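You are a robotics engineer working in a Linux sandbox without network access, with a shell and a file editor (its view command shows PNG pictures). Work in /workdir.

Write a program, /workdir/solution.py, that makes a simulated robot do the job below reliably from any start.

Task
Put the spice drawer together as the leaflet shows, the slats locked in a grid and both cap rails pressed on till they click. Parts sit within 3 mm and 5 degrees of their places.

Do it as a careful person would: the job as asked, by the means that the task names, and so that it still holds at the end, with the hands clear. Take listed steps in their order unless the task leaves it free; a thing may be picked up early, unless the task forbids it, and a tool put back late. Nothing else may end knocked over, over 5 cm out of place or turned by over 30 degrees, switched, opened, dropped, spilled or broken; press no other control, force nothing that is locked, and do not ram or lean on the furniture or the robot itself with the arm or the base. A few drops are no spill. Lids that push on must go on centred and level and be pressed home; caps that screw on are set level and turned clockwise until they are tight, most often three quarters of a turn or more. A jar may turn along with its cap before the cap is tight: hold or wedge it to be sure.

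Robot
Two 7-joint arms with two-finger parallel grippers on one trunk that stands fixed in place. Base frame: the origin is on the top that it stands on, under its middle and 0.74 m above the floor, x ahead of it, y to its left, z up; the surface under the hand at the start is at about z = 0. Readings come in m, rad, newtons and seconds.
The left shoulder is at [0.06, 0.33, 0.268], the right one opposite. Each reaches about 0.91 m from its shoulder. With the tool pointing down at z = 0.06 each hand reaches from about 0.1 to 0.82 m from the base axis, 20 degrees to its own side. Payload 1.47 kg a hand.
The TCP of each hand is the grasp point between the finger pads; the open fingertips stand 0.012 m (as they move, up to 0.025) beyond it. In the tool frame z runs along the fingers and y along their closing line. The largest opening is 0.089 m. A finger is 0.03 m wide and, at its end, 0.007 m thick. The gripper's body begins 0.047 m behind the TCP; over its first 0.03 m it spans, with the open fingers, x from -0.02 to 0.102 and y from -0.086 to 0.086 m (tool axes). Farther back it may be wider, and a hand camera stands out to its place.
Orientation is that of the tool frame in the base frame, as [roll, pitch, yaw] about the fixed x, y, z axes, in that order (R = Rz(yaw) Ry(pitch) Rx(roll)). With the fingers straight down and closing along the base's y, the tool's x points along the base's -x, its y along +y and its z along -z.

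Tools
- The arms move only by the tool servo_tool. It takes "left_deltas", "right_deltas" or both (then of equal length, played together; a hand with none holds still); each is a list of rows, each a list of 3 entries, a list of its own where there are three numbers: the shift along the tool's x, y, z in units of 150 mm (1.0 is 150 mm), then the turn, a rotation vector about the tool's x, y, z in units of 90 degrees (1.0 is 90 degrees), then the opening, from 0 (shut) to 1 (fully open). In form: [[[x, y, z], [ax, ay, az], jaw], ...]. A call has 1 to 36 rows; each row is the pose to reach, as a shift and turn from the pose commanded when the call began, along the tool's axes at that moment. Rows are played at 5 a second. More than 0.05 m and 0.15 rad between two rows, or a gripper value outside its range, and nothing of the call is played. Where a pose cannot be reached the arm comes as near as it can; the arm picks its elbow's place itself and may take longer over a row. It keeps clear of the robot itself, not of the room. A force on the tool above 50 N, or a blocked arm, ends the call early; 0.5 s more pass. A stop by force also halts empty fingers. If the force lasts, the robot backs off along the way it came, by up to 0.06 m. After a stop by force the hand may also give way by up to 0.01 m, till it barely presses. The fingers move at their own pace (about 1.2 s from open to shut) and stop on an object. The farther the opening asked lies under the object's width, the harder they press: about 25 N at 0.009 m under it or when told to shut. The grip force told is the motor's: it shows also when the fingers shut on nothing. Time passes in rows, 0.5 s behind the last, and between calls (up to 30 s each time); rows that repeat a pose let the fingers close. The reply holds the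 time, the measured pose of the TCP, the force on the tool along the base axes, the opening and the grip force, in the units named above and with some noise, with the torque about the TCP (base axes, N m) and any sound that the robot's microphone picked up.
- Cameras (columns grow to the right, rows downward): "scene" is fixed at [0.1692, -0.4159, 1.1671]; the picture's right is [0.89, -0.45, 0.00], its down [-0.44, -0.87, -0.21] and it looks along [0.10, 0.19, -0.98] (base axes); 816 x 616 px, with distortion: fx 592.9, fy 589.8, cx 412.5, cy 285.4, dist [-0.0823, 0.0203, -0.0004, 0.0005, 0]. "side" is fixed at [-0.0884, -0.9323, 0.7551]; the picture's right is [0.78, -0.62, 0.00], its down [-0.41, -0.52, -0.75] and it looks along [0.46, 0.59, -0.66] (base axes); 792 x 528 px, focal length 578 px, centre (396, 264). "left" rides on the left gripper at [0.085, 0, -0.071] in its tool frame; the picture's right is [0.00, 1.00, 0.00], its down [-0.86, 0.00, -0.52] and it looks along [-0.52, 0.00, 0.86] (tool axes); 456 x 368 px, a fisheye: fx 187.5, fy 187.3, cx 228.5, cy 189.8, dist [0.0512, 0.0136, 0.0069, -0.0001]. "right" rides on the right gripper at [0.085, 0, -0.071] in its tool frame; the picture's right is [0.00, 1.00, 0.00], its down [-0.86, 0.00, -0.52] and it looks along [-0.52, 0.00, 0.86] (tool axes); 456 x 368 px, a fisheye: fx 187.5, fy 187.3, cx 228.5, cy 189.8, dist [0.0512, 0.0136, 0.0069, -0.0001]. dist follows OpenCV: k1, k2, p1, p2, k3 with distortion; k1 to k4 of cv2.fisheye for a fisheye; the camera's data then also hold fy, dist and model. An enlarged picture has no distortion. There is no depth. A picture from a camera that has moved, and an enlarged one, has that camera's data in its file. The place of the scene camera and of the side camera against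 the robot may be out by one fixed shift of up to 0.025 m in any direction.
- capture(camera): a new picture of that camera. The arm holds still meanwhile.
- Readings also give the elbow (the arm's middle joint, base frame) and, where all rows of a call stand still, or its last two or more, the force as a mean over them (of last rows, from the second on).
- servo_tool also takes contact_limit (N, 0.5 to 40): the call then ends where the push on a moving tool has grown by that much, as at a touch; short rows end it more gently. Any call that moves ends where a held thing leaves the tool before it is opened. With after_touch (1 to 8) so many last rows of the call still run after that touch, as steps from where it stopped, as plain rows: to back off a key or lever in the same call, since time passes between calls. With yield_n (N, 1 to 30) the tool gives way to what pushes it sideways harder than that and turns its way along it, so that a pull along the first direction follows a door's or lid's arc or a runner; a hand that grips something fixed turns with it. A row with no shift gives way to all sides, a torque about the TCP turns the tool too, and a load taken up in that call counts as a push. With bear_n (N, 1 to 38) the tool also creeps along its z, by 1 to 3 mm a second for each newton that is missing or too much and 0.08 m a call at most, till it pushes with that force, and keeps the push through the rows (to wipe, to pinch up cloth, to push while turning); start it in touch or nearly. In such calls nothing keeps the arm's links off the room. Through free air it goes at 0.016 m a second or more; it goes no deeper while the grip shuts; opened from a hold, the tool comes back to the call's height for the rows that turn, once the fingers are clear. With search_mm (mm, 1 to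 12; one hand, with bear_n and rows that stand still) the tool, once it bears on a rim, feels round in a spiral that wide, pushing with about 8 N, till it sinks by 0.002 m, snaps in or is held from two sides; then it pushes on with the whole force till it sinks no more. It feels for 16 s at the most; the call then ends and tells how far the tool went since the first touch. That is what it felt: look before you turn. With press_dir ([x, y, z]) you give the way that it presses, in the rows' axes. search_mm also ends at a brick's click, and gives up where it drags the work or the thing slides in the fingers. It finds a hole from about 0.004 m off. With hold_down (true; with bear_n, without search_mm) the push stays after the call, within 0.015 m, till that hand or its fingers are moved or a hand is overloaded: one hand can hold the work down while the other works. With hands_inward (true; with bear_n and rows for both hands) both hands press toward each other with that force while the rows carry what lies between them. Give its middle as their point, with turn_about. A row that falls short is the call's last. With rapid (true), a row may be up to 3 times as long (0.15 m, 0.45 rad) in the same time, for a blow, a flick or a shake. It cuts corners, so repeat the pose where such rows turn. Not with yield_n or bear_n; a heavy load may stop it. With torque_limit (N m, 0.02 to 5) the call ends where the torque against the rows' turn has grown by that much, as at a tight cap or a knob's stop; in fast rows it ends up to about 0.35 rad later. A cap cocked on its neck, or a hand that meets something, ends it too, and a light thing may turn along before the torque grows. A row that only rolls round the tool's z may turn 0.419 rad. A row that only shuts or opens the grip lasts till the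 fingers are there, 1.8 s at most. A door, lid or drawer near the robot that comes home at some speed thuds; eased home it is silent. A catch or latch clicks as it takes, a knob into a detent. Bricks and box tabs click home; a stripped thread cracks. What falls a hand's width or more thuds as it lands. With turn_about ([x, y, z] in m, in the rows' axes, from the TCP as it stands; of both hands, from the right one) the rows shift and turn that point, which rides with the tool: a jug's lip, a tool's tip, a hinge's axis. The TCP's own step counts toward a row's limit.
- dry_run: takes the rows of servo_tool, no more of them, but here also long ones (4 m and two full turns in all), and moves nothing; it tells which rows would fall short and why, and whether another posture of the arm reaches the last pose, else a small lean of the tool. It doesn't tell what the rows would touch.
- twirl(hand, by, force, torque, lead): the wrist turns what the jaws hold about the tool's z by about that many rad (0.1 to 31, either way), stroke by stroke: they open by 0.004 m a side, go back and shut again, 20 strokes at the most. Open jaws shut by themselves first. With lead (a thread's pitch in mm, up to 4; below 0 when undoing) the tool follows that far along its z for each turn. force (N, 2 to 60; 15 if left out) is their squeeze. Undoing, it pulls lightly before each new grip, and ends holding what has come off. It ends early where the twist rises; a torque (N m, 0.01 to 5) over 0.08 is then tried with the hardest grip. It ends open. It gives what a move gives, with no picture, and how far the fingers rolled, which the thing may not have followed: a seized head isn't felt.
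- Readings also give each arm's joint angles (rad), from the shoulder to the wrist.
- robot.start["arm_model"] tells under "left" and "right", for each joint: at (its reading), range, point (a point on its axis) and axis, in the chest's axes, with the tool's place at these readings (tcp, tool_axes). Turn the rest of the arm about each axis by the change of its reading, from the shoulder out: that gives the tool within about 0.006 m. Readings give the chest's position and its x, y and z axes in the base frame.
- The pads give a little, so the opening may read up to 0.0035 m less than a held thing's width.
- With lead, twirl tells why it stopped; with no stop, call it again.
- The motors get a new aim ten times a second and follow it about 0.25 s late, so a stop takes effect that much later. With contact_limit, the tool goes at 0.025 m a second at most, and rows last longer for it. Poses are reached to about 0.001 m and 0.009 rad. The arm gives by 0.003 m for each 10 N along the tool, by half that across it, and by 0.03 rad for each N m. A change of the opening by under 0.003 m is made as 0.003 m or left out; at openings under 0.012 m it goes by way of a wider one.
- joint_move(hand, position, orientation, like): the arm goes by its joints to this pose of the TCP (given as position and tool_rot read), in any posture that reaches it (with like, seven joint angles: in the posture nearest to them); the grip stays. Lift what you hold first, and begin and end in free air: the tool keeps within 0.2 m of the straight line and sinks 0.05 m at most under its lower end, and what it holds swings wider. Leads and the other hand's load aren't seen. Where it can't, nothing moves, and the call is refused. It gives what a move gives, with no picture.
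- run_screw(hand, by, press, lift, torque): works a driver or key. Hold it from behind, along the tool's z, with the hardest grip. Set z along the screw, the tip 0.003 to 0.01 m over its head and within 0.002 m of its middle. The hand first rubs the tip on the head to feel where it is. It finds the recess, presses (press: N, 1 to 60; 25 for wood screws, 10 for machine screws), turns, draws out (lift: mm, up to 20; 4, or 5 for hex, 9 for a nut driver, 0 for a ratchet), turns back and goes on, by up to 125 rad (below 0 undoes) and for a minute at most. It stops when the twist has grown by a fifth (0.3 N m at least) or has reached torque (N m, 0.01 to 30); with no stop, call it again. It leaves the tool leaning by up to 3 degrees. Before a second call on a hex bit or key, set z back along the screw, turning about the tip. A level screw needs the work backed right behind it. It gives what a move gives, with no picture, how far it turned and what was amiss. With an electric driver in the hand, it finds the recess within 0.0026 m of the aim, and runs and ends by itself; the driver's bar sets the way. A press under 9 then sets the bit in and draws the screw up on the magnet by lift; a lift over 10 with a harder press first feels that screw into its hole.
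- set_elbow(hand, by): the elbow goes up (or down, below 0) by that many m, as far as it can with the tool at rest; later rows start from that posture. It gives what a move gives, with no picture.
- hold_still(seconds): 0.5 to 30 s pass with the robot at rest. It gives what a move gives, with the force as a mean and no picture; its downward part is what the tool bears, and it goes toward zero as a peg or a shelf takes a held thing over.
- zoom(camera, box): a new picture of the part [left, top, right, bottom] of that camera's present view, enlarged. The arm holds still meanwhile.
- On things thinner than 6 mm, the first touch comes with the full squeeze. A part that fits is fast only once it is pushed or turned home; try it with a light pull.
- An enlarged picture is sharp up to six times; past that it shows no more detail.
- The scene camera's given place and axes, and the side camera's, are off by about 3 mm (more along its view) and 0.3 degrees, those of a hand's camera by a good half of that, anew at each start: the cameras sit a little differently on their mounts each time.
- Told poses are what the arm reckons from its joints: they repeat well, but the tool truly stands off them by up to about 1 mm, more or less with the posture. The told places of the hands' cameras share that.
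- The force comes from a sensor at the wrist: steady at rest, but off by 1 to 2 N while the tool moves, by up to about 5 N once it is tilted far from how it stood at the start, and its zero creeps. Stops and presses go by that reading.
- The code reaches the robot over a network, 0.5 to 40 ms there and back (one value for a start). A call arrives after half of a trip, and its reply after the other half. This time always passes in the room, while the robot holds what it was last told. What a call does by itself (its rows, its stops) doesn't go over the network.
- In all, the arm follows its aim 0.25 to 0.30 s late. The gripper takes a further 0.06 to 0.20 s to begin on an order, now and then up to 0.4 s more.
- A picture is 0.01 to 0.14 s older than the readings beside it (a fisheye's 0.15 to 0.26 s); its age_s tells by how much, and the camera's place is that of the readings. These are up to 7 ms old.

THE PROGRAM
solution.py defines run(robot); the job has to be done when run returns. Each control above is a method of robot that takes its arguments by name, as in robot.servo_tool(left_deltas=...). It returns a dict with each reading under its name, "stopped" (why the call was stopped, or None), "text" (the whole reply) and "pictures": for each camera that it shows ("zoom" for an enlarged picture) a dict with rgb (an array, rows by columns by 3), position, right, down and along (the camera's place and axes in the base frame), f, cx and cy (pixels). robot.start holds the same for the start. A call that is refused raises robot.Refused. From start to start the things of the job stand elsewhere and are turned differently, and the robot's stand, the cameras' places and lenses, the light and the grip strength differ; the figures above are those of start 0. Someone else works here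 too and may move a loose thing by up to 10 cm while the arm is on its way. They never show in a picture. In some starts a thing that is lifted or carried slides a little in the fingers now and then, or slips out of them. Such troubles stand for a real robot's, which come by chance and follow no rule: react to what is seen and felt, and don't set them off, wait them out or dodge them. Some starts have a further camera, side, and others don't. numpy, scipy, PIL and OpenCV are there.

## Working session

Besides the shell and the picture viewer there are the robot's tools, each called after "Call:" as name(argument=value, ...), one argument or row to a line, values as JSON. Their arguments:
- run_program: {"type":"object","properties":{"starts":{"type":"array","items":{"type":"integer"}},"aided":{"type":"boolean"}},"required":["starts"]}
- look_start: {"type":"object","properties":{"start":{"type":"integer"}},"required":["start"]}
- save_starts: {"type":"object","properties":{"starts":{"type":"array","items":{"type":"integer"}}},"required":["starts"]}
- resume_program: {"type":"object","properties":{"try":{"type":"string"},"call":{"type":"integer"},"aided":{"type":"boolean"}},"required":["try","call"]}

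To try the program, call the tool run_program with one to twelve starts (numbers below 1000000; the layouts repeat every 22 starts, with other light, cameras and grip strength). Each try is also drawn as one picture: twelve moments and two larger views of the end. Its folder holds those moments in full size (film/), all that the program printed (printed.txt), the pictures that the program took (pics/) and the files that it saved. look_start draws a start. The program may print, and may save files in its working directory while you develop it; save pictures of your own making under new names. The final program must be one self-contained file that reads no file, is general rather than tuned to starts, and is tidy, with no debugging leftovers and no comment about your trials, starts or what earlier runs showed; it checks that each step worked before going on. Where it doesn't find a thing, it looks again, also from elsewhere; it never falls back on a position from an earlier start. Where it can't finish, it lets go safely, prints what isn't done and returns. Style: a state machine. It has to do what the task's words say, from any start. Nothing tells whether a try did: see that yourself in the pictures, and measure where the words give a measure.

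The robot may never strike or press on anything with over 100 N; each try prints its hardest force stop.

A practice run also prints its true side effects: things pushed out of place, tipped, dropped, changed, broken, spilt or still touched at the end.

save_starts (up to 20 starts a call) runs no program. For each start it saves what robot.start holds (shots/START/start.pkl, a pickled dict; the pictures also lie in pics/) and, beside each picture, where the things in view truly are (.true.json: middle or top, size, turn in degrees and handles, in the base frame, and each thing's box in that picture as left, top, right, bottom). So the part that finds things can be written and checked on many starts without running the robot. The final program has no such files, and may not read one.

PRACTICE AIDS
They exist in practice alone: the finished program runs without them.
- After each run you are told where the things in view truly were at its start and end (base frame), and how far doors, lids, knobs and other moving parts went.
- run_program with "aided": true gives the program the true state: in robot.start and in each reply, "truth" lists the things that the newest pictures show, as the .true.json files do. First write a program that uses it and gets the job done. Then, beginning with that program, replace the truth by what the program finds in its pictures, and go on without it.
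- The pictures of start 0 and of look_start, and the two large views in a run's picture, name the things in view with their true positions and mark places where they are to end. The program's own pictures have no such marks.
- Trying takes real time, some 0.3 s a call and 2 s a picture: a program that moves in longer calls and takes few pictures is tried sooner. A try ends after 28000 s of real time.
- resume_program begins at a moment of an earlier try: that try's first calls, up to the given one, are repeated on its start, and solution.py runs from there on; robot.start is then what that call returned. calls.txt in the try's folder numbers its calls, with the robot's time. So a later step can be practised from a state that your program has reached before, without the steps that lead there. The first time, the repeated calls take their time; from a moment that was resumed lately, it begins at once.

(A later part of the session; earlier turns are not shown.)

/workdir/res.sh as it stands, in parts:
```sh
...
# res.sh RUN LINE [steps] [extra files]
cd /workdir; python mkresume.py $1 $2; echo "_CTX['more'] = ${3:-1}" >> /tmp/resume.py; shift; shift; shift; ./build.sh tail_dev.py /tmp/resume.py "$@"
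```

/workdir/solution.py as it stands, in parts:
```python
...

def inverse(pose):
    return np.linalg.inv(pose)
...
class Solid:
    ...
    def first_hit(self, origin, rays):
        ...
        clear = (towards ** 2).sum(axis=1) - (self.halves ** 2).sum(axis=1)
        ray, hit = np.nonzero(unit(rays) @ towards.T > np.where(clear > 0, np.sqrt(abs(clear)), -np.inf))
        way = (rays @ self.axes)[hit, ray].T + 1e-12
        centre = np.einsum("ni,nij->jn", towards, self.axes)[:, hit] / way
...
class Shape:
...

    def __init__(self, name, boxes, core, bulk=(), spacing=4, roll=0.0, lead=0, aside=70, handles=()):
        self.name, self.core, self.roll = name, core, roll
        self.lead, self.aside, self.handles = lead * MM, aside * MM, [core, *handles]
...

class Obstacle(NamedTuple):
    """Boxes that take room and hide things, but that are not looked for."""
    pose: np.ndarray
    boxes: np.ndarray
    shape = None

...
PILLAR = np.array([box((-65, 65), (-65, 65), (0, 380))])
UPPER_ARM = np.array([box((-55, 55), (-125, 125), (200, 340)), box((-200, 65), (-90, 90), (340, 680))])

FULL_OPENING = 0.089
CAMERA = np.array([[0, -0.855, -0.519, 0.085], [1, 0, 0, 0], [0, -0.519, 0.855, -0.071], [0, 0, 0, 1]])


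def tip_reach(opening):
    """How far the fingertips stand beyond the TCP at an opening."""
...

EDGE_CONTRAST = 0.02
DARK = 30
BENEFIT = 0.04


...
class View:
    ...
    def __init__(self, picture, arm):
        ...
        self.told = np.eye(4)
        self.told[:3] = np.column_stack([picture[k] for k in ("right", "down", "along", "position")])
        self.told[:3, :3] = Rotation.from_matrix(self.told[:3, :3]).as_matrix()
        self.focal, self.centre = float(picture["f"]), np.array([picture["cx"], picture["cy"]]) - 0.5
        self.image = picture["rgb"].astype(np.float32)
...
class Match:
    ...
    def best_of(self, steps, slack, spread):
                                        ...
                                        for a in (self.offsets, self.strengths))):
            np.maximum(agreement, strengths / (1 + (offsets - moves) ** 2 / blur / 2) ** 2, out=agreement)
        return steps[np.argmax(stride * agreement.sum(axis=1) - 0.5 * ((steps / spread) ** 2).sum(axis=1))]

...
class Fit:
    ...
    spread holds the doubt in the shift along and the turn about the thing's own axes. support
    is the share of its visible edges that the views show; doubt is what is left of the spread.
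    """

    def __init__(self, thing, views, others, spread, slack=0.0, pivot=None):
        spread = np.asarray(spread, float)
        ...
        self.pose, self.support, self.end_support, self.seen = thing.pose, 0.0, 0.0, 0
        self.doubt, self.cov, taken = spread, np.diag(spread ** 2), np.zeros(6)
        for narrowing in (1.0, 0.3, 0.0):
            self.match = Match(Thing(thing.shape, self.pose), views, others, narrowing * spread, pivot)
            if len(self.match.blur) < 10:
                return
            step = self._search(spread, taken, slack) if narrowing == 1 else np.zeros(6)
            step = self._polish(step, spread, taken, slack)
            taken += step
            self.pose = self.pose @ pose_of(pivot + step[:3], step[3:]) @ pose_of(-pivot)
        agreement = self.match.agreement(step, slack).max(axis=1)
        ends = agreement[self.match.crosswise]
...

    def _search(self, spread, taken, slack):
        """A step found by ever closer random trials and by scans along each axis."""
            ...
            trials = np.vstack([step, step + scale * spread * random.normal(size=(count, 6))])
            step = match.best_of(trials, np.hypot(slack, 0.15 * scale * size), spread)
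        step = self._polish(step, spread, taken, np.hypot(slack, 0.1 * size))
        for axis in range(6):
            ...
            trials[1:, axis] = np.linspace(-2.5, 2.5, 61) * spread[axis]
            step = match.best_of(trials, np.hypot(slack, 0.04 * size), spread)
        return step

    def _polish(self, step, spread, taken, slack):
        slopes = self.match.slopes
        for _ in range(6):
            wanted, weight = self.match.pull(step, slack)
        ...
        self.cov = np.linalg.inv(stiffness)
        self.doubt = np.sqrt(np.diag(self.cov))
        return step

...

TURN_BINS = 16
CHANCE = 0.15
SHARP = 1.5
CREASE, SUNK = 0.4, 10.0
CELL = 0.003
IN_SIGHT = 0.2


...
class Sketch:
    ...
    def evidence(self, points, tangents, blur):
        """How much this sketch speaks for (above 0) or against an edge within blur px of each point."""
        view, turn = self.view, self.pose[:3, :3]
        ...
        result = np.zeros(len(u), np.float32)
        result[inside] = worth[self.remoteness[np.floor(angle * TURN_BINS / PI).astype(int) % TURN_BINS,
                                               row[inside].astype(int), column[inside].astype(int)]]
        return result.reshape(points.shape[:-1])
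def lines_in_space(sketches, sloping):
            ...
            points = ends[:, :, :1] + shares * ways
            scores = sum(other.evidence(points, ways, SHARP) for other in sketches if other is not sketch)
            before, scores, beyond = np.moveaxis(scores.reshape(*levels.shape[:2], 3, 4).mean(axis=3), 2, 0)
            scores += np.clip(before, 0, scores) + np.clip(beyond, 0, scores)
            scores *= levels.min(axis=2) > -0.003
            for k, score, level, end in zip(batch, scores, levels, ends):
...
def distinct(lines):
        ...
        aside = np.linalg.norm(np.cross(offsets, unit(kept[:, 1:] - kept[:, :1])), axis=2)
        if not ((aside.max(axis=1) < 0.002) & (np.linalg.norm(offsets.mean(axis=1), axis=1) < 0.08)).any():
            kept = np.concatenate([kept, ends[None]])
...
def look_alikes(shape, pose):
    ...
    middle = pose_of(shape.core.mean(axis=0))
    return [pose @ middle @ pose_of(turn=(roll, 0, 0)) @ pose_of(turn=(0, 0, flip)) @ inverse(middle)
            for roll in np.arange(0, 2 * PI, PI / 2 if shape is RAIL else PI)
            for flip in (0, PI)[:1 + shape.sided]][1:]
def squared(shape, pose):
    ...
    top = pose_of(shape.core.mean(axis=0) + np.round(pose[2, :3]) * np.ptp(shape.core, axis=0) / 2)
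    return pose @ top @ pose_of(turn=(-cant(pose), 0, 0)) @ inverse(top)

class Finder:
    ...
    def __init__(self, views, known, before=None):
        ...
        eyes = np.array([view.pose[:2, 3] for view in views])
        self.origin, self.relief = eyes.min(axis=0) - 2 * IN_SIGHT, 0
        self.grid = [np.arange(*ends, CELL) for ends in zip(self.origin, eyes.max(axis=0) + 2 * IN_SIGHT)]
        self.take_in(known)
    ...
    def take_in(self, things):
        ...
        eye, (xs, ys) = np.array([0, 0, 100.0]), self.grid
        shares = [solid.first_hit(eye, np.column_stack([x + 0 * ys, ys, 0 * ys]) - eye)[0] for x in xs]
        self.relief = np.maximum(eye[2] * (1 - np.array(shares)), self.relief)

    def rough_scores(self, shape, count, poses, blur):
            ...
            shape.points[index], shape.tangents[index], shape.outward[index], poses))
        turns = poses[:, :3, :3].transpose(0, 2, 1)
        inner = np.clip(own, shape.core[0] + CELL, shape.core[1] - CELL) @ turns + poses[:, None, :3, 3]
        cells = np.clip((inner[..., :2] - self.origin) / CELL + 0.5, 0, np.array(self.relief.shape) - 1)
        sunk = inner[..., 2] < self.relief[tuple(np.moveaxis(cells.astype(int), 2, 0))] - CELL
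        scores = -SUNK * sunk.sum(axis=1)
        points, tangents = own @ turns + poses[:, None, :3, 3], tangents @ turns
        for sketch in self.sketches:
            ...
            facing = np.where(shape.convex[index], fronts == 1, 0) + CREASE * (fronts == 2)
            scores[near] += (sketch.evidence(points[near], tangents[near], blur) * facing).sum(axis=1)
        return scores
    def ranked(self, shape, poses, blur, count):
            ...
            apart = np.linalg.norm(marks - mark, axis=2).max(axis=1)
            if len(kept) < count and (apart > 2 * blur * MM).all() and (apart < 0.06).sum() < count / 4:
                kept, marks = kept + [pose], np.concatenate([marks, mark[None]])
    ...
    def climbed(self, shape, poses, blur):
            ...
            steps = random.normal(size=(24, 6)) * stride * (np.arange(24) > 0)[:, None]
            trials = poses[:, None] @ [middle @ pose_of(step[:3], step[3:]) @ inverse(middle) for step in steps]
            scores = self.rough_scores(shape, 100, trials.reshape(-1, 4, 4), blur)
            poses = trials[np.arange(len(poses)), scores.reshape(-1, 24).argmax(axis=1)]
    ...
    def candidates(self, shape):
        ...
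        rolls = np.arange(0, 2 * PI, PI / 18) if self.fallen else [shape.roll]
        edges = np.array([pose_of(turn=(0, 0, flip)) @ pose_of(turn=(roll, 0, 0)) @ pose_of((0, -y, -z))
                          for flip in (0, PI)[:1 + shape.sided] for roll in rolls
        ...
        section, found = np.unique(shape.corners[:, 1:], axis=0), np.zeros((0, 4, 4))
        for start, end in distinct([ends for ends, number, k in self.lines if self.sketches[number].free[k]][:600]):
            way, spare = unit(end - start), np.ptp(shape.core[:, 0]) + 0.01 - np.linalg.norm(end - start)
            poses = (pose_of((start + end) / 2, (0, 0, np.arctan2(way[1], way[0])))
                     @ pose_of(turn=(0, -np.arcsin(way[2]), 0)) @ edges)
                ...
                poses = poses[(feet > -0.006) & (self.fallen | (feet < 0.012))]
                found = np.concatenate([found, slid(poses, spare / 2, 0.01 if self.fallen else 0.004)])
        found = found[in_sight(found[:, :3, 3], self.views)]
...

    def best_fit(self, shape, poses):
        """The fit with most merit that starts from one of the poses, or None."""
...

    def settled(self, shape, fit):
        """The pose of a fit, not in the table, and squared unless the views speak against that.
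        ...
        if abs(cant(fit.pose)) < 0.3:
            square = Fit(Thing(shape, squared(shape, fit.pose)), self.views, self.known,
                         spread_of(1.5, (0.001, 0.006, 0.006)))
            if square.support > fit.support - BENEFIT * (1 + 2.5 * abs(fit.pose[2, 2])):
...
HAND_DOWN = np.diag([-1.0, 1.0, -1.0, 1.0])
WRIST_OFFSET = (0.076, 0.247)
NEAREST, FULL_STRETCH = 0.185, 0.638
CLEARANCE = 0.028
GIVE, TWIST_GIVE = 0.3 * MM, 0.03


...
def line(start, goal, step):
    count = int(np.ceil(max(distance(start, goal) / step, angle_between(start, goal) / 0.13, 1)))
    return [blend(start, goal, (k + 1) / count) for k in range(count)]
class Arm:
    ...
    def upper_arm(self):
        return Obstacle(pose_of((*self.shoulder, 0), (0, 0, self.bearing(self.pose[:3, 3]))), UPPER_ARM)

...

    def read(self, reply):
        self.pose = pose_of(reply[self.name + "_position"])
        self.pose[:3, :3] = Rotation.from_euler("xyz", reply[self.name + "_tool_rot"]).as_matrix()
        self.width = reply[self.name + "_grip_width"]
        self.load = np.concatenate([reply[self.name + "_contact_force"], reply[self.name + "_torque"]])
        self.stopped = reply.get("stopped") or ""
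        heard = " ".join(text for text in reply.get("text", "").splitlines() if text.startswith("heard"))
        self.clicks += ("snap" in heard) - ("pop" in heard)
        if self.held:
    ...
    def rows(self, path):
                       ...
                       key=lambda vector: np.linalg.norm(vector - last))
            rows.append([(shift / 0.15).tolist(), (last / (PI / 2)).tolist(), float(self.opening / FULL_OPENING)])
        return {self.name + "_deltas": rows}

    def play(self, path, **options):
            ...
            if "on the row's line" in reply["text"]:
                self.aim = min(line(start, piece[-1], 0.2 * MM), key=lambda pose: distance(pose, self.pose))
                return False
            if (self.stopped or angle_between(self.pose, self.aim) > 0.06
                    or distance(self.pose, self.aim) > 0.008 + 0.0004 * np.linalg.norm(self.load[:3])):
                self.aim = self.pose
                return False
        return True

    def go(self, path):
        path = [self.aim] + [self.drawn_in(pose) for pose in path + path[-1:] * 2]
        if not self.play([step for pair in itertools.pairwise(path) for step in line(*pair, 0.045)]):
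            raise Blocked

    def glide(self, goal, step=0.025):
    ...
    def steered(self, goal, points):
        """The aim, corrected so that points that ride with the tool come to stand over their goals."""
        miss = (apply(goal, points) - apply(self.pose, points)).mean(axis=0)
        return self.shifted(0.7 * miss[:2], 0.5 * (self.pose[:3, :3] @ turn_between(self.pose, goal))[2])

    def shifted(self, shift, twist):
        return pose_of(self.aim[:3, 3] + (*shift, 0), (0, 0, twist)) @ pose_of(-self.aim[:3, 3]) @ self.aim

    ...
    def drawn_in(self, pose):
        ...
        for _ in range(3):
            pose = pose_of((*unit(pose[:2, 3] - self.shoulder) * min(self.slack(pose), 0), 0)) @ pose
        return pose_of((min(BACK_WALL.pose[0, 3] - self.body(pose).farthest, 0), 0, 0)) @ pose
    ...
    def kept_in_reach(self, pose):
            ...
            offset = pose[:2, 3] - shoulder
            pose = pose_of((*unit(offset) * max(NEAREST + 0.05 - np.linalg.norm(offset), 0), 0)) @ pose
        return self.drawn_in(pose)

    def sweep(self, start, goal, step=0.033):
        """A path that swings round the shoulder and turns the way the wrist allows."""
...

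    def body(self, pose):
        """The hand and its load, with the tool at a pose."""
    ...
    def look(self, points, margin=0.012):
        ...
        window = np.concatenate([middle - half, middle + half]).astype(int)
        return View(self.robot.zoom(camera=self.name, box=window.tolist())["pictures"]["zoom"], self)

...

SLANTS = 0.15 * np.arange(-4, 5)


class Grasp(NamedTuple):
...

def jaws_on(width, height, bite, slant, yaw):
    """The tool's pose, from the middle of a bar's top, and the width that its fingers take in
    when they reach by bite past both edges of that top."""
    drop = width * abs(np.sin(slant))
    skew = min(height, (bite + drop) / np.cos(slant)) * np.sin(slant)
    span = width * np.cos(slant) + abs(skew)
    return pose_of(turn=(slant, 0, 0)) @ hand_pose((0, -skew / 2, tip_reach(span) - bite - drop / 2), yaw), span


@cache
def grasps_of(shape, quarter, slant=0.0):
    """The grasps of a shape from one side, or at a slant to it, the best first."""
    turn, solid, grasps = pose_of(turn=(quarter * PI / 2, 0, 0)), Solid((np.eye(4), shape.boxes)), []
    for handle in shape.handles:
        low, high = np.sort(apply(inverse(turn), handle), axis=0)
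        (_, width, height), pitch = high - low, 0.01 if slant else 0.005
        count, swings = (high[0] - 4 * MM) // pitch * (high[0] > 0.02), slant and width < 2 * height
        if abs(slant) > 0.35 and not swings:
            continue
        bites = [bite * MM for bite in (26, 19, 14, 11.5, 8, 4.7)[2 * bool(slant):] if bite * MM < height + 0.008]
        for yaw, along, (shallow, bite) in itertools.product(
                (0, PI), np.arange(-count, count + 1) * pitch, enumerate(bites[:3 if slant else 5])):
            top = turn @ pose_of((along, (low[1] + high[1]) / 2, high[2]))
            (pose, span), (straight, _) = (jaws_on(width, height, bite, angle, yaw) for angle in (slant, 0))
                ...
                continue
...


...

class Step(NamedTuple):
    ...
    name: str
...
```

```bash
cd /workdir && python - <<'E'
from ed import *
# geometry
sub(GEO,"""        ray, hit = np.nonzero(unit(rays) @ towards.T > np.where(clear > 0, np.sqrt(abs(clear)), -np.inf))
""","""        cone = np.where(clear > 0, np.sqrt(abs(clear)), -np.inf)
        ray, hit = np.nonzero(unit(rays) @ towards.T > cone)
""")
sub(GEO,"""spacing=4, roll=0.0, lead=0, aside=70, handles=()):""","""spacing=4, roll=0.0, lead=0, aside=70,
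                 handles=()):""")
sub(GEO,"\n\n\n\nclass Obstacle","\n\n\nclass Obstacle")
s=open(SH).read(); open(SH,'w').write('\n\n'+s.lstrip('\n'))
sub(SH,"""(200, 340)), box((-200, 65), (-90, 90), (340, 680))])""","""(200, 340)),
                      box((-200, 65), (-90, 90), (340, 680))])""")
sub(SH,"""CAMERA = np.array([[0, -0.855, -0.519, 0.085], [1, 0, 0, 0], [0, -0.519, 0.855, -0.071], [0, 0, 0, 1]])""",
"""CAMERA = np.array([[0, -0.855, -0.519, 0.085],
                   [1, 0, 0, 0],
                   [0, -0.519, 0.855, -0.071],
                   [0, 0, 0, 1]])""")
# vision
s=open(V).read(); open(V,'w').write('\n\n'+s.strip('\n')+'\n')
sub(V,"""EDGE_CONTRAST = 0.02
DARK = 30
BENEFIT = 0.04
""","""EDGE_CONTRAST = 0.02  # the slope of brightness, against brightness, at which an edge counts half
DARK = 30  # added to brightness, so that the grain in dark parts does not pass for edges
BENEFIT = 0.04  # the support that a fit may lack and still be preferred for its plainer pose
""")
sub(V,"""        self.told[:3] = np.column_stack([picture[k] for k in ("right", "down", "along", "position")])""",
"""        self.told[:3] = np.transpose([picture[k] for k in ("right", "down", "along", "position")])""")
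sub(V,"""        self.focal, self.centre = float(picture["f"]), np.array([picture["cx"], picture["cy"]]) - 0.5""",
"""        self.focal = float(picture["f"])
        self.centre = np.array([picture["cx"], picture["cy"]]) - 0.5""")
sub(V,"""            np.maximum(agreement, strengths / (1 + (offsets - moves) ** 2 / blur / 2) ** 2, out=agreement)
        return steps[np.argmax(stride * agreement.sum(axis=1) - 0.5 * ((steps / spread) ** 2).sum(axis=1))]""",
"""            misses = (offsets - moves) ** 2 / blur
            np.maximum(agreement, strengths / (1 + misses / 2) ** 2, out=agreement)
        unlikely = 0.5 * ((steps / spread) ** 2).sum(axis=1)
        return steps[np.argmax(stride * agreement.sum(axis=1) - unlikely)]""")
sub(V,"""            self.match = Match(Thing(thing.shape, self.pose), views, others, narrowing * spread, pivot)""",
"""            guess = Thing(thing.shape, self.pose)
            self.match = Match(guess, views, others, narrowing * spread, pivot)""")
sub(V,"""    is the share of its visible edges that the views show; doubt is what is left of the spread.""",
"""    is the share of its visible edges that the views show, end_support that of its cross edges;
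    cov is the doubt that is left, as a covariance.""")
sub(V,"""        self.doubt, self.cov, taken = spread, np.diag(spread ** 2), np.zeros(6)""","""        self.cov, taken = np.diag(spread ** 2), np.zeros(6)""")
sub(V,"""        self.doubt = np.sqrt(np.diag(self.cov))
""","")
sub(V,"spread, slack=0.0, pivot=None):","spread, pivot=None):")
sub(V,"""            step = self._search(spread, taken, slack) if narrowing == 1 else np.zeros(6)
            step = self._polish(step, spread, taken, slack)""","""            step = self._search(spread, taken) if narrowing == 1 else np.zeros(6)
            step = self._polish(step, spread, taken, 0)""")
sub(V,"agreement = self.match.agreement(step, slack).max(axis=1)","agreement = self.match.agreement(step, 0).max(axis=1)")
sub(V,"def _search(self, spread, taken, slack):","def _search(self, spread, taken):")
sub(V,"np.hypot(slack, 0.15 * scale * size)","0.15 * scale * size")
sub(V,"np.hypot(slack, 0.1 * size)","0.1 * size")
sub(V,"np.hypot(slack, 0.04 * size)","0.04 * size")
sub(V,"""    def _polish(self, step, spread, taken, slack):
""","""    def _polish(self, step, spread, taken, slack):
        \"\"\"The step after a few rounds of weighted least squares.\"\"\"
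""")
# search
s=open(D).read(); open(D,'w').write('\n\n'+s.strip('\n')+'\n')
sub(D,"""TURN_BINS = 16
CHANCE = 0.15
SHARP = 1.5
CREASE, SUNK = 0.4, 10.0
CELL = 0.003
IN_SIGHT = 0.2
""","""TURN_BINS = 16  # directions of edges that a sketch tells apart
CHANCE = 0.15  # how often a point meets an edge by chance
SHARP = 1.5  # px
CREASE = 0.4  # the weight of an edge between two seen faces, against an outline's
SUNK = 10.0  # the penalty for a point inside something known
CELL = 0.003  # the grid of the map of heights
IN_SIGHT = 0.2
""")
sub(D,'''"""How much this sketch speaks for (above 0) or against an edge within blur px of each point."""''',
'''"""How much speaks for (above 0) or against an edge within blur px of each point."""''')
sub(D,"""        result[inside] = worth[self.remoteness[np.floor(angle * TURN_BINS / PI).astype(int) % TURN_BINS,
                                               row[inside].astype(int), column[inside].astype(int)]]""",
"""        cells = (np.floor(angle * TURN_BINS / PI).astype(int) % TURN_BINS,
                 row[inside].astype(int), column[inside].astype(int))
        result[inside] = worth[self.remoteness[cells]]""")
sub(D,"""            scores = sum(other.evidence(points, ways, SHARP) for other in sketches if other is not sketch)
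            before, scores, beyond = np.moveaxis(scores.reshape(*levels.shape[:2], 3, 4).mean(axis=3), 2, 0)""",
"""            scores = sum(other.evidence(points, ways, SHARP)
                         for other in sketches if other is not sketch)
            thirds = scores.reshape(*levels.shape[:2], 3, 4).mean(axis=3)
            before, scores, beyond = np.moveaxis(thirds, 2, 0)""")
sub(D,"""        if not ((aside.max(axis=1) < 0.002) & (np.linalg.norm(offsets.mean(axis=1), axis=1) < 0.08)).any():""",
"""        near = np.linalg.norm(offsets.mean(axis=1), axis=1) < 0.08
        if not (near & (aside.max(axis=1) < 0.002)).any():""")
sub(D,"""    return [pose @ middle @ pose_of(turn=(roll, 0, 0)) @ pose_of(turn=(0, 0, flip)) @ inverse(middle)
""","""    return [pose @ middle @ rolled(roll) @ pose_of(turn=(0, 0, flip)) @ inverse(middle)
""")
sub(D,"pose_of(turn=(-cant(pose), 0, 0))","rolled(-cant(pose))")
sub(GEO,"""def inverse(pose):""","""def rolled(angle):
    return pose_of(turn=(angle, 0, 0))


def inverse(pose):""")
sub(D,"""        self.origin, self.relief = eyes.min(axis=0) - 2 * IN_SIGHT, 0
        self.grid = [np.arange(*ends, CELL) for ends in zip(self.origin, eyes.max(axis=0) + 2 * IN_SIGHT)]""",
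"""        self.origin, corner = eyes.min(axis=0) - 2 * IN_SIGHT, eyes.max(axis=0) + 2 * IN_SIGHT
        self.grid, self.relief = [np.arange(*ends, CELL) for ends in zip(self.origin, corner)], 0""")
sub(D,"""        shares = [solid.first_hit(eye, np.column_stack([x + 0 * ys, ys, 0 * ys]) - eye)[0] for x in xs]""",
"""        shares = [solid.first_hit(eye, np.column_stack([x + 0 * ys, ys, 0 * ys]) - eye)[0]
                  for x in xs]""")
sub(D,"""        turns = poses[:, :3, :3].transpose(0, 2, 1)
        inner = np.clip(own, shape.core[0] + CELL, shape.core[1] - CELL) @ turns + poses[:, None, :3, 3]
        cells = np.clip((inner[..., :2] - self.origin) / CELL + 0.5, 0, np.array(self.relief.shape) - 1)
""","""        turns, places = poses[:, :3, :3].transpose(0, 2, 1), poses[:, None, :3, 3]
        inner = np.clip(own, shape.core[0] + CELL, shape.core[1] - CELL) @ turns + places
        cells = (inner[..., :2] - self.origin) / CELL + 0.5
        cells = np.clip(cells, 0, np.array(self.relief.shape) - 1)
""")
sub(D,"own @ turns + poses[:, None, :3, 3], tangents @ turns","own @ turns + places, tangents @ turns")
sub(D,"""            scores[near] += (sketch.evidence(points[near], tangents[near], blur) * facing).sum(axis=1)""",
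"""            evidence = sketch.evidence(points[near], tangents[near], blur)
            scores[near] += (evidence * facing).sum(axis=1)""")
sub(D,"""            if len(kept) < count and (apart > 2 * blur * MM).all() and (apart < 0.06).sum() < count / 4:""",
"""            if (len(kept) < count and (apart > 2 * blur * MM).all()
                    and (apart < 0.06).sum() < count / 4):""")
sub(D,"""            trials = poses[:, None] @ [middle @ pose_of(step[:3], step[3:]) @ inverse(middle) for step in steps]""",
"""            trials = poses[:, None] @ [middle @ pose_of(step[:3], step[3:]) @ inverse(middle)
                                       for step in steps]""")
sub(D,"pose_of(turn=(0, 0, flip)) @ pose_of(turn=(roll, 0, 0)) @ pose_of((0, -y, -z))","pose_of(turn=(0, 0, flip)) @ rolled(roll) @ pose_of((0, -y, -z))")
sub(D,"""        for start, end in distinct([ends for ends, number, k in self.lines if self.sketches[number].free[k]][:600]):
            way, spare = unit(end - start), np.ptp(shape.core[:, 0]) + 0.01 - np.linalg.norm(end - start)
""","""        lines = [ends for ends, number, k in self.lines if self.sketches[number].free[k]]
        for start, end in distinct(lines[:600]):
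            way = unit(end - start)
            spare = np.ptp(shape.core[:, 0]) + 0.01 - np.linalg.norm(end - start)
""")
sub(D,"""                found = np.concatenate([found, slid(poses, spare / 2, 0.01 if self.fallen else 0.004)])""",
"""                poses = slid(poses, spare / 2, 0.01 if self.fallen else 0.004)
                found = np.concatenate([found, poses])""")
between(D,"    def best_fit(self, shape, poses):","    def settled(","""    def fit_from(self, shape, pose, shift, turn):
        return Fit(Thing(shape, pose), self.views, self.known, spread_of(shift, turn))

    def best_fit(self, shape, poses):
        \"\"\"The fit with most merit that starts from one of the poses, or None.\"\"\"
        fits, turn = [], (0.05, 0.02, 0.01) if self.fallen else (0.015, 0.01, 0.01)
        for pose in poses:
            fit = self.fit_from(shape, pose, 2.5, turn)
            if fit.support > 0.33 and not fit.sure:
                pose, = self.ranked(shape, slid(fit.pose[None], shape.high[0], 0.003), SHARP, 1)
                fit = max(fit, self.fit_from(shape, pose, 2.5, turn), key=lambda f: f.evidence)
            alikes = look_alikes(shape, fit.pose) if fit.support > 0.33 and self.fallen else ()
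            rivals = [self.fit_from(shape, pose, 1.5, (0.04, 0.006, 0.006)) for pose in alikes]
            fits += [fit for fit in [fit] + rivals if self.merit(shape, fit)]
            if any(fit.sure for fit in fits):
                break
        return max(fits, default=None, key=lambda f: (1 + 0.2 * f.sure) * self.merit(shape, f))

""")
sub(D,"""            square = Fit(Thing(shape, squared(shape, fit.pose)), self.views, self.known,
                         spread_of(1.5, (0.001, 0.006, 0.006)))""","""            square = self.fit_from(shape, squared(shape, fit.pose), 1.5, (0.001, 0.006, 0.006))""")
# arm
sub(A,"""WRIST_OFFSET = (0.076, 0.247)
NEAREST, FULL_STRETCH = 0.185, 0.638
CLEARANCE = 0.028
GIVE, TWIST_GIVE = 0.3 * MM, 0.03
""","""WRIST_OFFSET = (0.076, 0.247)  # from the TCP to the wrist's middle: aside and back
NEAREST, FULL_STRETCH = 0.185, 0.638  # the wrist's range from the shoulder
CLEARANCE = 0.028  # what a move through the air keeps off things
GIVE, TWIST_GIVE = 0.3 * MM, 0.03  # how far the arm gives for each N and N m
""")
sub(A,"""        return Obstacle(pose_of((*self.shoulder, 0), (0, 0, self.bearing(self.pose[:3, 3]))), UPPER_ARM)""",
"""        bearing = self.bearing(self.pose[:3, 3])
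        return Obstacle(pose_of((*self.shoulder, 0), (0, 0, bearing)), UPPER_ARM)""")
sub(A,"""    def read(self, reply):
""","""    def read(self, reply):
        \"\"\"Takes in a reply's readings and sounds; raises Dropped if the load has gone.\"\"\"
""")
sub(A,"""        self.load = np.concatenate([reply[self.name + "_contact_force"], reply[self.name + "_torque"]])""",
"""        self.load = np.r_[reply[self.name + "_contact_force"], reply[self.name + "_torque"]]""")
sub(A,"""        heard = " ".join(text for text in reply.get("text", "").splitlines() if text.startswith("heard"))""",
"""        heard = " ".join(text for text in reply.get("text", "").splitlines()
                         if text.startswith("heard"))""")
sub(A,"""            rows.append([(shift / 0.15).tolist(), (last / (PI / 2)).tolist(), float(self.opening / FULL_OPENING)])""",
"""            rows.append([(shift / 0.15).tolist(), (last / (PI / 2)).tolist(),
                         float(self.opening / FULL_OPENING)])""")
sub(A,"""                self.aim = min(line(start, piece[-1], 0.2 * MM), key=lambda pose: distance(pose, self.pose))
                return False
            if (self.stopped or angle_between(self.pose, self.aim) > 0.06
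                    or distance(self.pose, self.aim) > 0.008 + 0.0004 * np.linalg.norm(self.load[:3])):""",
"""                self.aim = min(line(start, piece[-1], 0.2 * MM),
                               key=lambda pose: distance(pose, self.pose))
                return False
            allowed = 0.008 + 0.0004 * np.linalg.norm(self.load[:3])
            if (self.stopped or angle_between(self.pose, self.aim) > 0.06
                    or distance(self.pose, self.aim) > allowed):""")
sub(A,"""    def go(self, path):
        path = [self.aim] + [self.drawn_in(pose) for pose in path + path[-1:] * 2]
        if not self.play([step for pair in itertools.pairwise(path) for step in line(*pair, 0.045)]):""",
"""    def go(self, path):
        \"\"\"Goes through free air; raises Blocked if the tool does not get to the path's end.\"\"\"
        path = [self.aim] + [self.drawn_in(pose) for pose in path + path[-1:] * 2]
        steps = [step for start, goal in zip(path, path[1:]) for step in line(start, goal, 0.045)]
        if not self.play(steps):""")
sub(A,"""        \"\"\"The aim, corrected so that points that ride with the tool come to stand over their goals.\"\"\"
        miss = (apply(goal, points) - apply(self.pose, points)).mean(axis=0)
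        return self.shifted(0.7 * miss[:2], 0.5 * (self.pose[:3, :3] @ turn_between(self.pose, goal))[2])""",
"""        \"\"\"The aim, corrected so that points that ride with the tool come over their goals.\"\"\"
        miss = (apply(goal, points) - apply(self.pose, points)).mean(axis=0)
        twist = (self.pose[:3, :3] @ turn_between(self.pose, goal))[2]
        return self.shifted(0.7 * miss[:2], 0.5 * twist)""")
sub(A,"""        return pose_of(self.aim[:3, 3] + (*shift, 0), (0, 0, twist)) @ pose_of(-self.aim[:3, 3]) @ self.aim""",
"""        place = self.aim[:3, 3]
        return pose_of(place + (*shift, 0), (0, 0, twist)) @ pose_of(-place) @ self.aim""")
sub(A,"""            pose = pose_of((*unit(pose[:2, 3] - self.shoulder) * min(self.slack(pose), 0), 0)) @ pose""",
"""            shift = unit(pose[:2, 3] - self.shoulder) * min(self.slack(pose), 0)
            pose = pose_of((*shift, 0)) @ pose""")
sub(A,"""            pose = pose_of((*unit(offset) * max(NEAREST + 0.05 - np.linalg.norm(offset), 0), 0)) @ pose""",
"""            shift = unit(offset) * max(NEAREST + 0.05 - np.linalg.norm(offset), 0)
            pose = pose_of((*shift, 0)) @ pose""")
between(A,"    def sweep(self","    def body(","""    def polar(self, pose):
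        \"\"\"A pose as its radius and bearing from the shoulder, its height, yaw and lean.\"\"\"
        _, yaw, lean = self.split(pose)
        radius = np.linalg.norm(pose[:2, 3] - self.shoulder)
        return np.array([radius, self.bearing(pose[:3, 3]), pose[2, 3], yaw, *lean])

    def sweep(self, start, goal, step=0.033):
        \"\"\"A path that swings round the shoulder and turns the way the wrist allows.\"\"\"
        first, last, path = self.polar(start), self.polar(goal), []
        change = last - first
        length = np.linalg.norm(change[:3] * (1, max(first[0], last[0]), 1))
        turn = abs(change[3]) + np.linalg.norm(change[4:])
        count = int(np.ceil(max(length / step, turn / ROW_TURN, 1)))
        for radius, bearing, z, yaw, *lean in np.linspace(first, last, count + 1)[1:]:
            x, y = self.shoulder + radius * np.array([np.cos(bearing), np.sin(bearing)])
            path.append(hand_pose((x, y, z), yaw) @ pose_of(turn=lean))
        return path

""")
sub(A,"""    count = int(np.ceil(max(distance(start, goal) / step, angle_between(start, goal) / 0.13, 1)))""",
"""    \"\"\"A straight path, without its start, in steps that fit into the robot's rows.\"\"\"
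    rows = max(distance(start, goal) / step, angle_between(start, goal) / ROW_TURN, 1)
    count = int(np.ceil(rows))""")
sub(A,"CLEARANCE = 0.028","ROW_TURN = 0.13\nCLEARANCE = 0.028")
sub(A,"""        return View(self.robot.zoom(camera=self.name, box=window.tolist())["pictures"]["zoom"], self)""",
"""        reply = self.robot.zoom(camera=self.name, box=window.tolist())
        return View(reply["pictures"]["zoom"], self)""")
# grasps
between(GR,"def jaws_on(",None,'''def jaws_on(width, height, bite, slant, yaw):
    """The tool's pose, from the middle of a bar's top, and the width that its fingers take in
    when they reach by bite past both edges of that top."""
    drop = width * abs(np.sin(slant))
    skew = min(height, (bite + drop) / np.cos(slant)) * np.sin(slant)
    span = width * np.cos(slant) + abs(skew)
    return rolled(slant) @ hand_pose((0, -skew / 2, tip_reach(span) - bite - drop / 2), yaw), span


@cache
def grasps_of(shape, quarter, slant=0.0):
    """The grasps of a shape from one side, or at a slant to it, the best first."""
    turn, solid, grasps = rolled(quarter * PI / 2), Solid((np.eye(4), shape.boxes)), []
    pitch, penalty = (0.01, 10 + 8 * abs(slant)) if slant else (0.005, 0)
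    for handle in shape.handles:
        low, high = np.sort(apply(inverse(turn), handle), axis=0)
        _, width, height = high - low
        swings = slant and width < 2 * height
        if abs(slant) > 0.35 and not swings:
            continue
        count = (high[0] - 4 * MM) // pitch * (high[0] > 0.02)
        bites = [bite for bite in (BITES[2:] if slant else BITES) if bite < height + 0.008]
        for yaw, along, (shallow, bite) in itertools.product(
                (0, PI), np.arange(-count, count + 1) * pitch, enumerate(bites[:3 if slant else 5])):
            top = turn @ pose_of((along, (low[1] + high[1]) / 2, high[2]))
            pose, span = jaws_on(width, height, bite, slant, yaw)
            if (span + 6 * MM > FULL_OPENING
                    or Solid((top @ pose, hand_boxes(span + 4 * MM))).gap(solid) < 1.5 * MM):
                continue
            off = (abs(abs(along) - shape.aside) / 2 if quarter
                   else abs(along * np.cos(yaw) + shape.lead))
            cost = off / 0.02 + 0.6 * shallow + penalty
            straight = top @ jaws_on(width, height, bite, 0, yaw)[0]
            in_line = Grasp(straight, width, width + 0.012, quarter, along, 0) if swings else None
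            grasps += [Grasp(top @ pose, span, min(span + spare * MM, FULL_OPENING), quarter, along,
                             cost + 0.5 * narrow, in_line)
                       for narrow, spare in enumerate((24, 12, 6))]
    return sorted(grasps, key=lambda grasp: grasp.cost)
''')
sub(GR,"SLANTS = 0.15 * np.arange(-4, 5)\n","SLANTS = 0.15 * np.arange(-4, 5)\nBITES = np.array([26, 19, 14, 11.5, 8, 4.7]) * MM  # how far the fingertips reach over a part\n")
sub(GR,"""        for yaw, along, (shallow, bite) in itertools.product(
                (0, PI), np.arange(-count, count + 1) * pitch, enumerate(bites[:3 if slant else 5])):""",
"""        places, bites = np.arange(-count, count + 1) * pitch, bites[:3 if slant else 5]
        for yaw, along, (shallow, bite) in itertools.product((0, PI), places, enumerate(bites)):""")
sub(G,"pose_of(turn=(quarter * PI / 2 + slant, 0, 0))","rolled(quarter * PI / 2 + slant)")
sub(G,"pose_of(turn=(-giver.side * PI / 4, 0, 0))","rolled(-giver.side * PI / 4)")
# dev hooks: the notes now come from wrappers
between('tail_dev.py',"def _note(self","_STATES, _RESUME",'''_feel = Arm.feel
def _feel2(self, goal, force):
    r = _feel(self, goal, force); j = _CTX['job']
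    if _CTX['state'] in ('insert', 'press', 'dislodge'):
        _log('      feel', r, _show(self.held.pose if self.held else self.pose), np.round(self.load, 2))
    return r
Arm.feel = _feel2
_misfit = Bench.misfit
def _misfit2(self, part, step):
    r = _misfit(self, part, step); _log('      misfit', np.round(r * 1000, 1)); return r
Bench.misfit = _misfit2
''')
E
./build.sh; awk 'length>100{print FNR": "$0}' solution.py; python -m pyflakes solution.py 2>&1 | head; python -m pycodestyle --max-line-length=100 solution.py 2>&1 | head; wc -l solution.py
python - <<'E'
import ast,re,collections
s=open('/workdir/solution.py').read(); t=ast.parse(s)
names=[n.name for n in ast.walk(t) if isinstance(n,(ast.FunctionDef,ast.ClassDef))]+[x.id for n in t.body if isinstance(n,ast.Assign) for y in n.targets for x in ast.walk(y) if isinstance(x,ast.Name)]
attrs={n.attr for n in ast.walk(t) if isinstance(n,ast.Attribute) and isinstance(n.ctx,ast.Store)}-{n.attr for n in ast.walk(t) if isinstance(n,ast.Attribute) and isinstance(n.ctx,ast.Load)}
print('unused:',[n for n in names if len(re.findall(r'\b'+n+r'\b',s))<2],attrs)
print('3 blank lines:',len(re.findall(r'\n\n\n\n',s)))
E
```

```text
python3.13: No module named pyflakes
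python3.13: No module named pycodestyle
1924 solution.py
unused: ['calibrate', 'identify', 'choose', 'locate', 'dislodge', 'pick', 'restage', 'hand_over', 'align', 'insert', 'press', 'verify', 'recover', 'inspect'] set()
3 blank lines: 1
```

```bash
cd /workdir && python - <<'E'
import re,glob
s=open('solution.py').read()
for m in re.finditer(r'\n\n\n\n',s): print(repr(s[m.start()-60:m.end()+60]))
E
cat t14.py; cat t11.py | head -30; tail -12 cases.py
```

```text
'eturn np.concatenate([finger_boxes(opening), PALM, HOUSING])\n\n\n\n# ----------------------------------------------------------'
from dev import *
from cases import CASES
sel=sys.argv[1:]
NF=[0]; _f=Fit.__init__
def _f2(s,*a,**k): NF[0]+=1; _f(s,*a,**k); LAST.append(s)
Fit.__init__=_f2
cache_={}
def bench(T):
    B=Bench.__new__(Bench); B.frame=T[0]; B.parts=[t for t in T[1:] if t.shape in (*RACKS,RAIL,LEAFLET)]; B.fixtures=[t for t in T[1:] if t not in B.parts]
    B.fitted={t:np.linalg.inv(T[0].pose)@t.pose for t in B.parts if np.linalg.norm(t.middle[:2]-T[0].middle[:2])<0.145}
    return B
for n,(run,a,b,name,mid) in enumerate(CASES):
    if sel and not any(x==str(n) or (x.startswith('0') and len(x)>2 and run.startswith(x)) or (x=='odd' and n%2) or (x=='even' and n%2==0) for x in sel): continue
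    if run not in cache_: cache_={run:Run('runs/'+run)}
    r=cache_[run]; vs=[r.view(k) for k in range(a,b)]; T=r.things(a); sh=SHAPES[name]
    before=next((t.pose for k in range(a,0,-1) for t in r.things(k) if t.shape is sh and not any(np.allclose(t.pose,u.pose,atol=0.004) for u in T if u.shape is sh)),np.eye(4))
    B=bench(T); old=[(t.shape,t.pose) for t in B.parts]
    t0=time.time(); NF[0]=0; LAST=[]; f=B.look_for(sh,vs,before,[T[0].pose@STEPS[len(B.fitted)].seat] if run>"026" else [])
    moved=[(t.shape.name,show(t.pose)) for t in B.parts if t not in f and not any(s is t.shape and np.abs(apply(p,s.core)-apply(t.pose,s.core)).max()<0.004 for s,p in old)]
    extra='moved %s lost %d'%(moved,len(old)+len(f)-len(B.parts))
    if not f: print(n,run,a,name,'NONE','fits',NF[0],'best %.2f'%max([x.support for x in LAST]+[0]),'%.0fs'%(time.time()-t0),extra,flush=True); continue
    ft=min(LAST,key=lambda x:distance(x.pose,f[0].pose)+angle_between(x.pose,f[0].pose))
    print(n,run,a,name,show(f[0].pose),'err',mid and np.round(f[0].middle*1000-mid),'sup %.2f %.2f'%(ft.support,ft.end_support),'fits',NF[0],'%.0fs'%(time.time()-t0),extra,flush=True)
from dev import *
for name in sys.argv[1:]:
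    r=Run('runs/'+name); vs=[r.view(k) for k in range(14)]; T=r.things(r.tags('locate')[0]); F=[t for t in T if t.shape is FRAME]
    t0=time.time(); m={n:a.mount for n,a in r.arms.items()}
    for a in r.arms.values(): a.mount=np.eye(4)
    g=Finder(vs,[]).find([FRAME])
    for n,a in r.arms.items(): a.mount=m[n]
    fi=Finder(vs,F); f=fi.find(KIT[:-2],True); rest=list(KIT[:-2]); [rest.remove(t.shape) for t in f]; n1=len(f); f+=fi.find(rest); f+=Finder(vs,F+f).find(KIT[-2:])
    e=[min([np.linalg.norm(t.middle-u.middle)*1000 for u in T if u.shape is t.shape]+[999]) for t in g+f]
    print(name,len(g),n1,len(f),'%.0f s'%(time.time()-t0),np.round(e).astype(int),[s.name for s in set(KIT) if KIT.count(s)!=sum(t.shape is s for t in f)],flush=True)
add('023_start7',23,'back panel',(343,51,46))
add('023_start11',23,'back panel',(310,47,43))
add('023_start9',23,'back panel',(330,32,29))
add('023_start6',23,'back panel',(361,-4,27),((0,7),(7,14)))
add('023_start4',37,'front',None)
add('017_start5',28,'front',None,((0,7),))
add('017_start23',28,'front',None,((0,7),))
CASES+=[('024_start6',a,b,'back panel',(330,-12,53)) for a,b in ((23,30),(30,37),(37,44),(44,51),(51,65),(65,72),(72,79),(79,93))]
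CASES+=[('024_start11',a,b,'long slat',(517,-165,3)) for a,b in ((113,120),(120,127),(127,141),(141,148),(155,169))]
CASES+=[('024_start2',148,155,'long slat',(352,-11,18)),('024_start2',177,184,'cap rail',(259,-623,8)),('024_start2',185,192,'cap rail',(259,-623,8))]
CASES+=[('024_start4',37,44,'front',None),('024_start4',51,65,'front',None),('024_start7',44,51,'front',None),('024_start9',38,45,'back panel',None),('024_start9',66,73,'back panel',None),('024_start9',52,66,'back panel',None)]
CASES+=[('026_start33',46,53,'short slat',(315,-247,35)),('026_start33',56,63,'short slat',(313,-250,35)),('026_start30',25,32,'back panel',(420,-180,43)),('026_start32',23,30,'back panel',(318,25,40))]
```

```bash
cd /workdir && python - <<'E'
from ed import *
s=open(SH).read(); open(SH,'w').write(s.rstrip('\n')+'\n')
sub('t14.py','B.look_for(sh,vs,before,[T[0].pose@STEPS[len(B.fitted)].seat] if run>"026" else [])','B.look_for(sh,vs,([T[0].pose@STEPS[len(B.fitted)].seat] if run>"026" else [])+[raised(before,0.2)])')
open('cases.py','a').write("CASES+=[('028_start1',81,88,'short slat',(292,-10,19)),('028_start1',88,95,'short slat',(292,-10,19))]\n")
E
./build.sh; (timeout 1500 python t14.py even > /tmp/a1 2>&1 &  timeout 1500 python t14.py odd > /tmp/a2 2>&1; wait; cat /tmp/a1 /tmp/a2 | sort -n | cut -c1-170) > /tmp/a3; cat /tmp/a3
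```

```text
Still running in the background as job /tmp/bash_jobs.1000/e1e720c05b7f (pid 9244).
```

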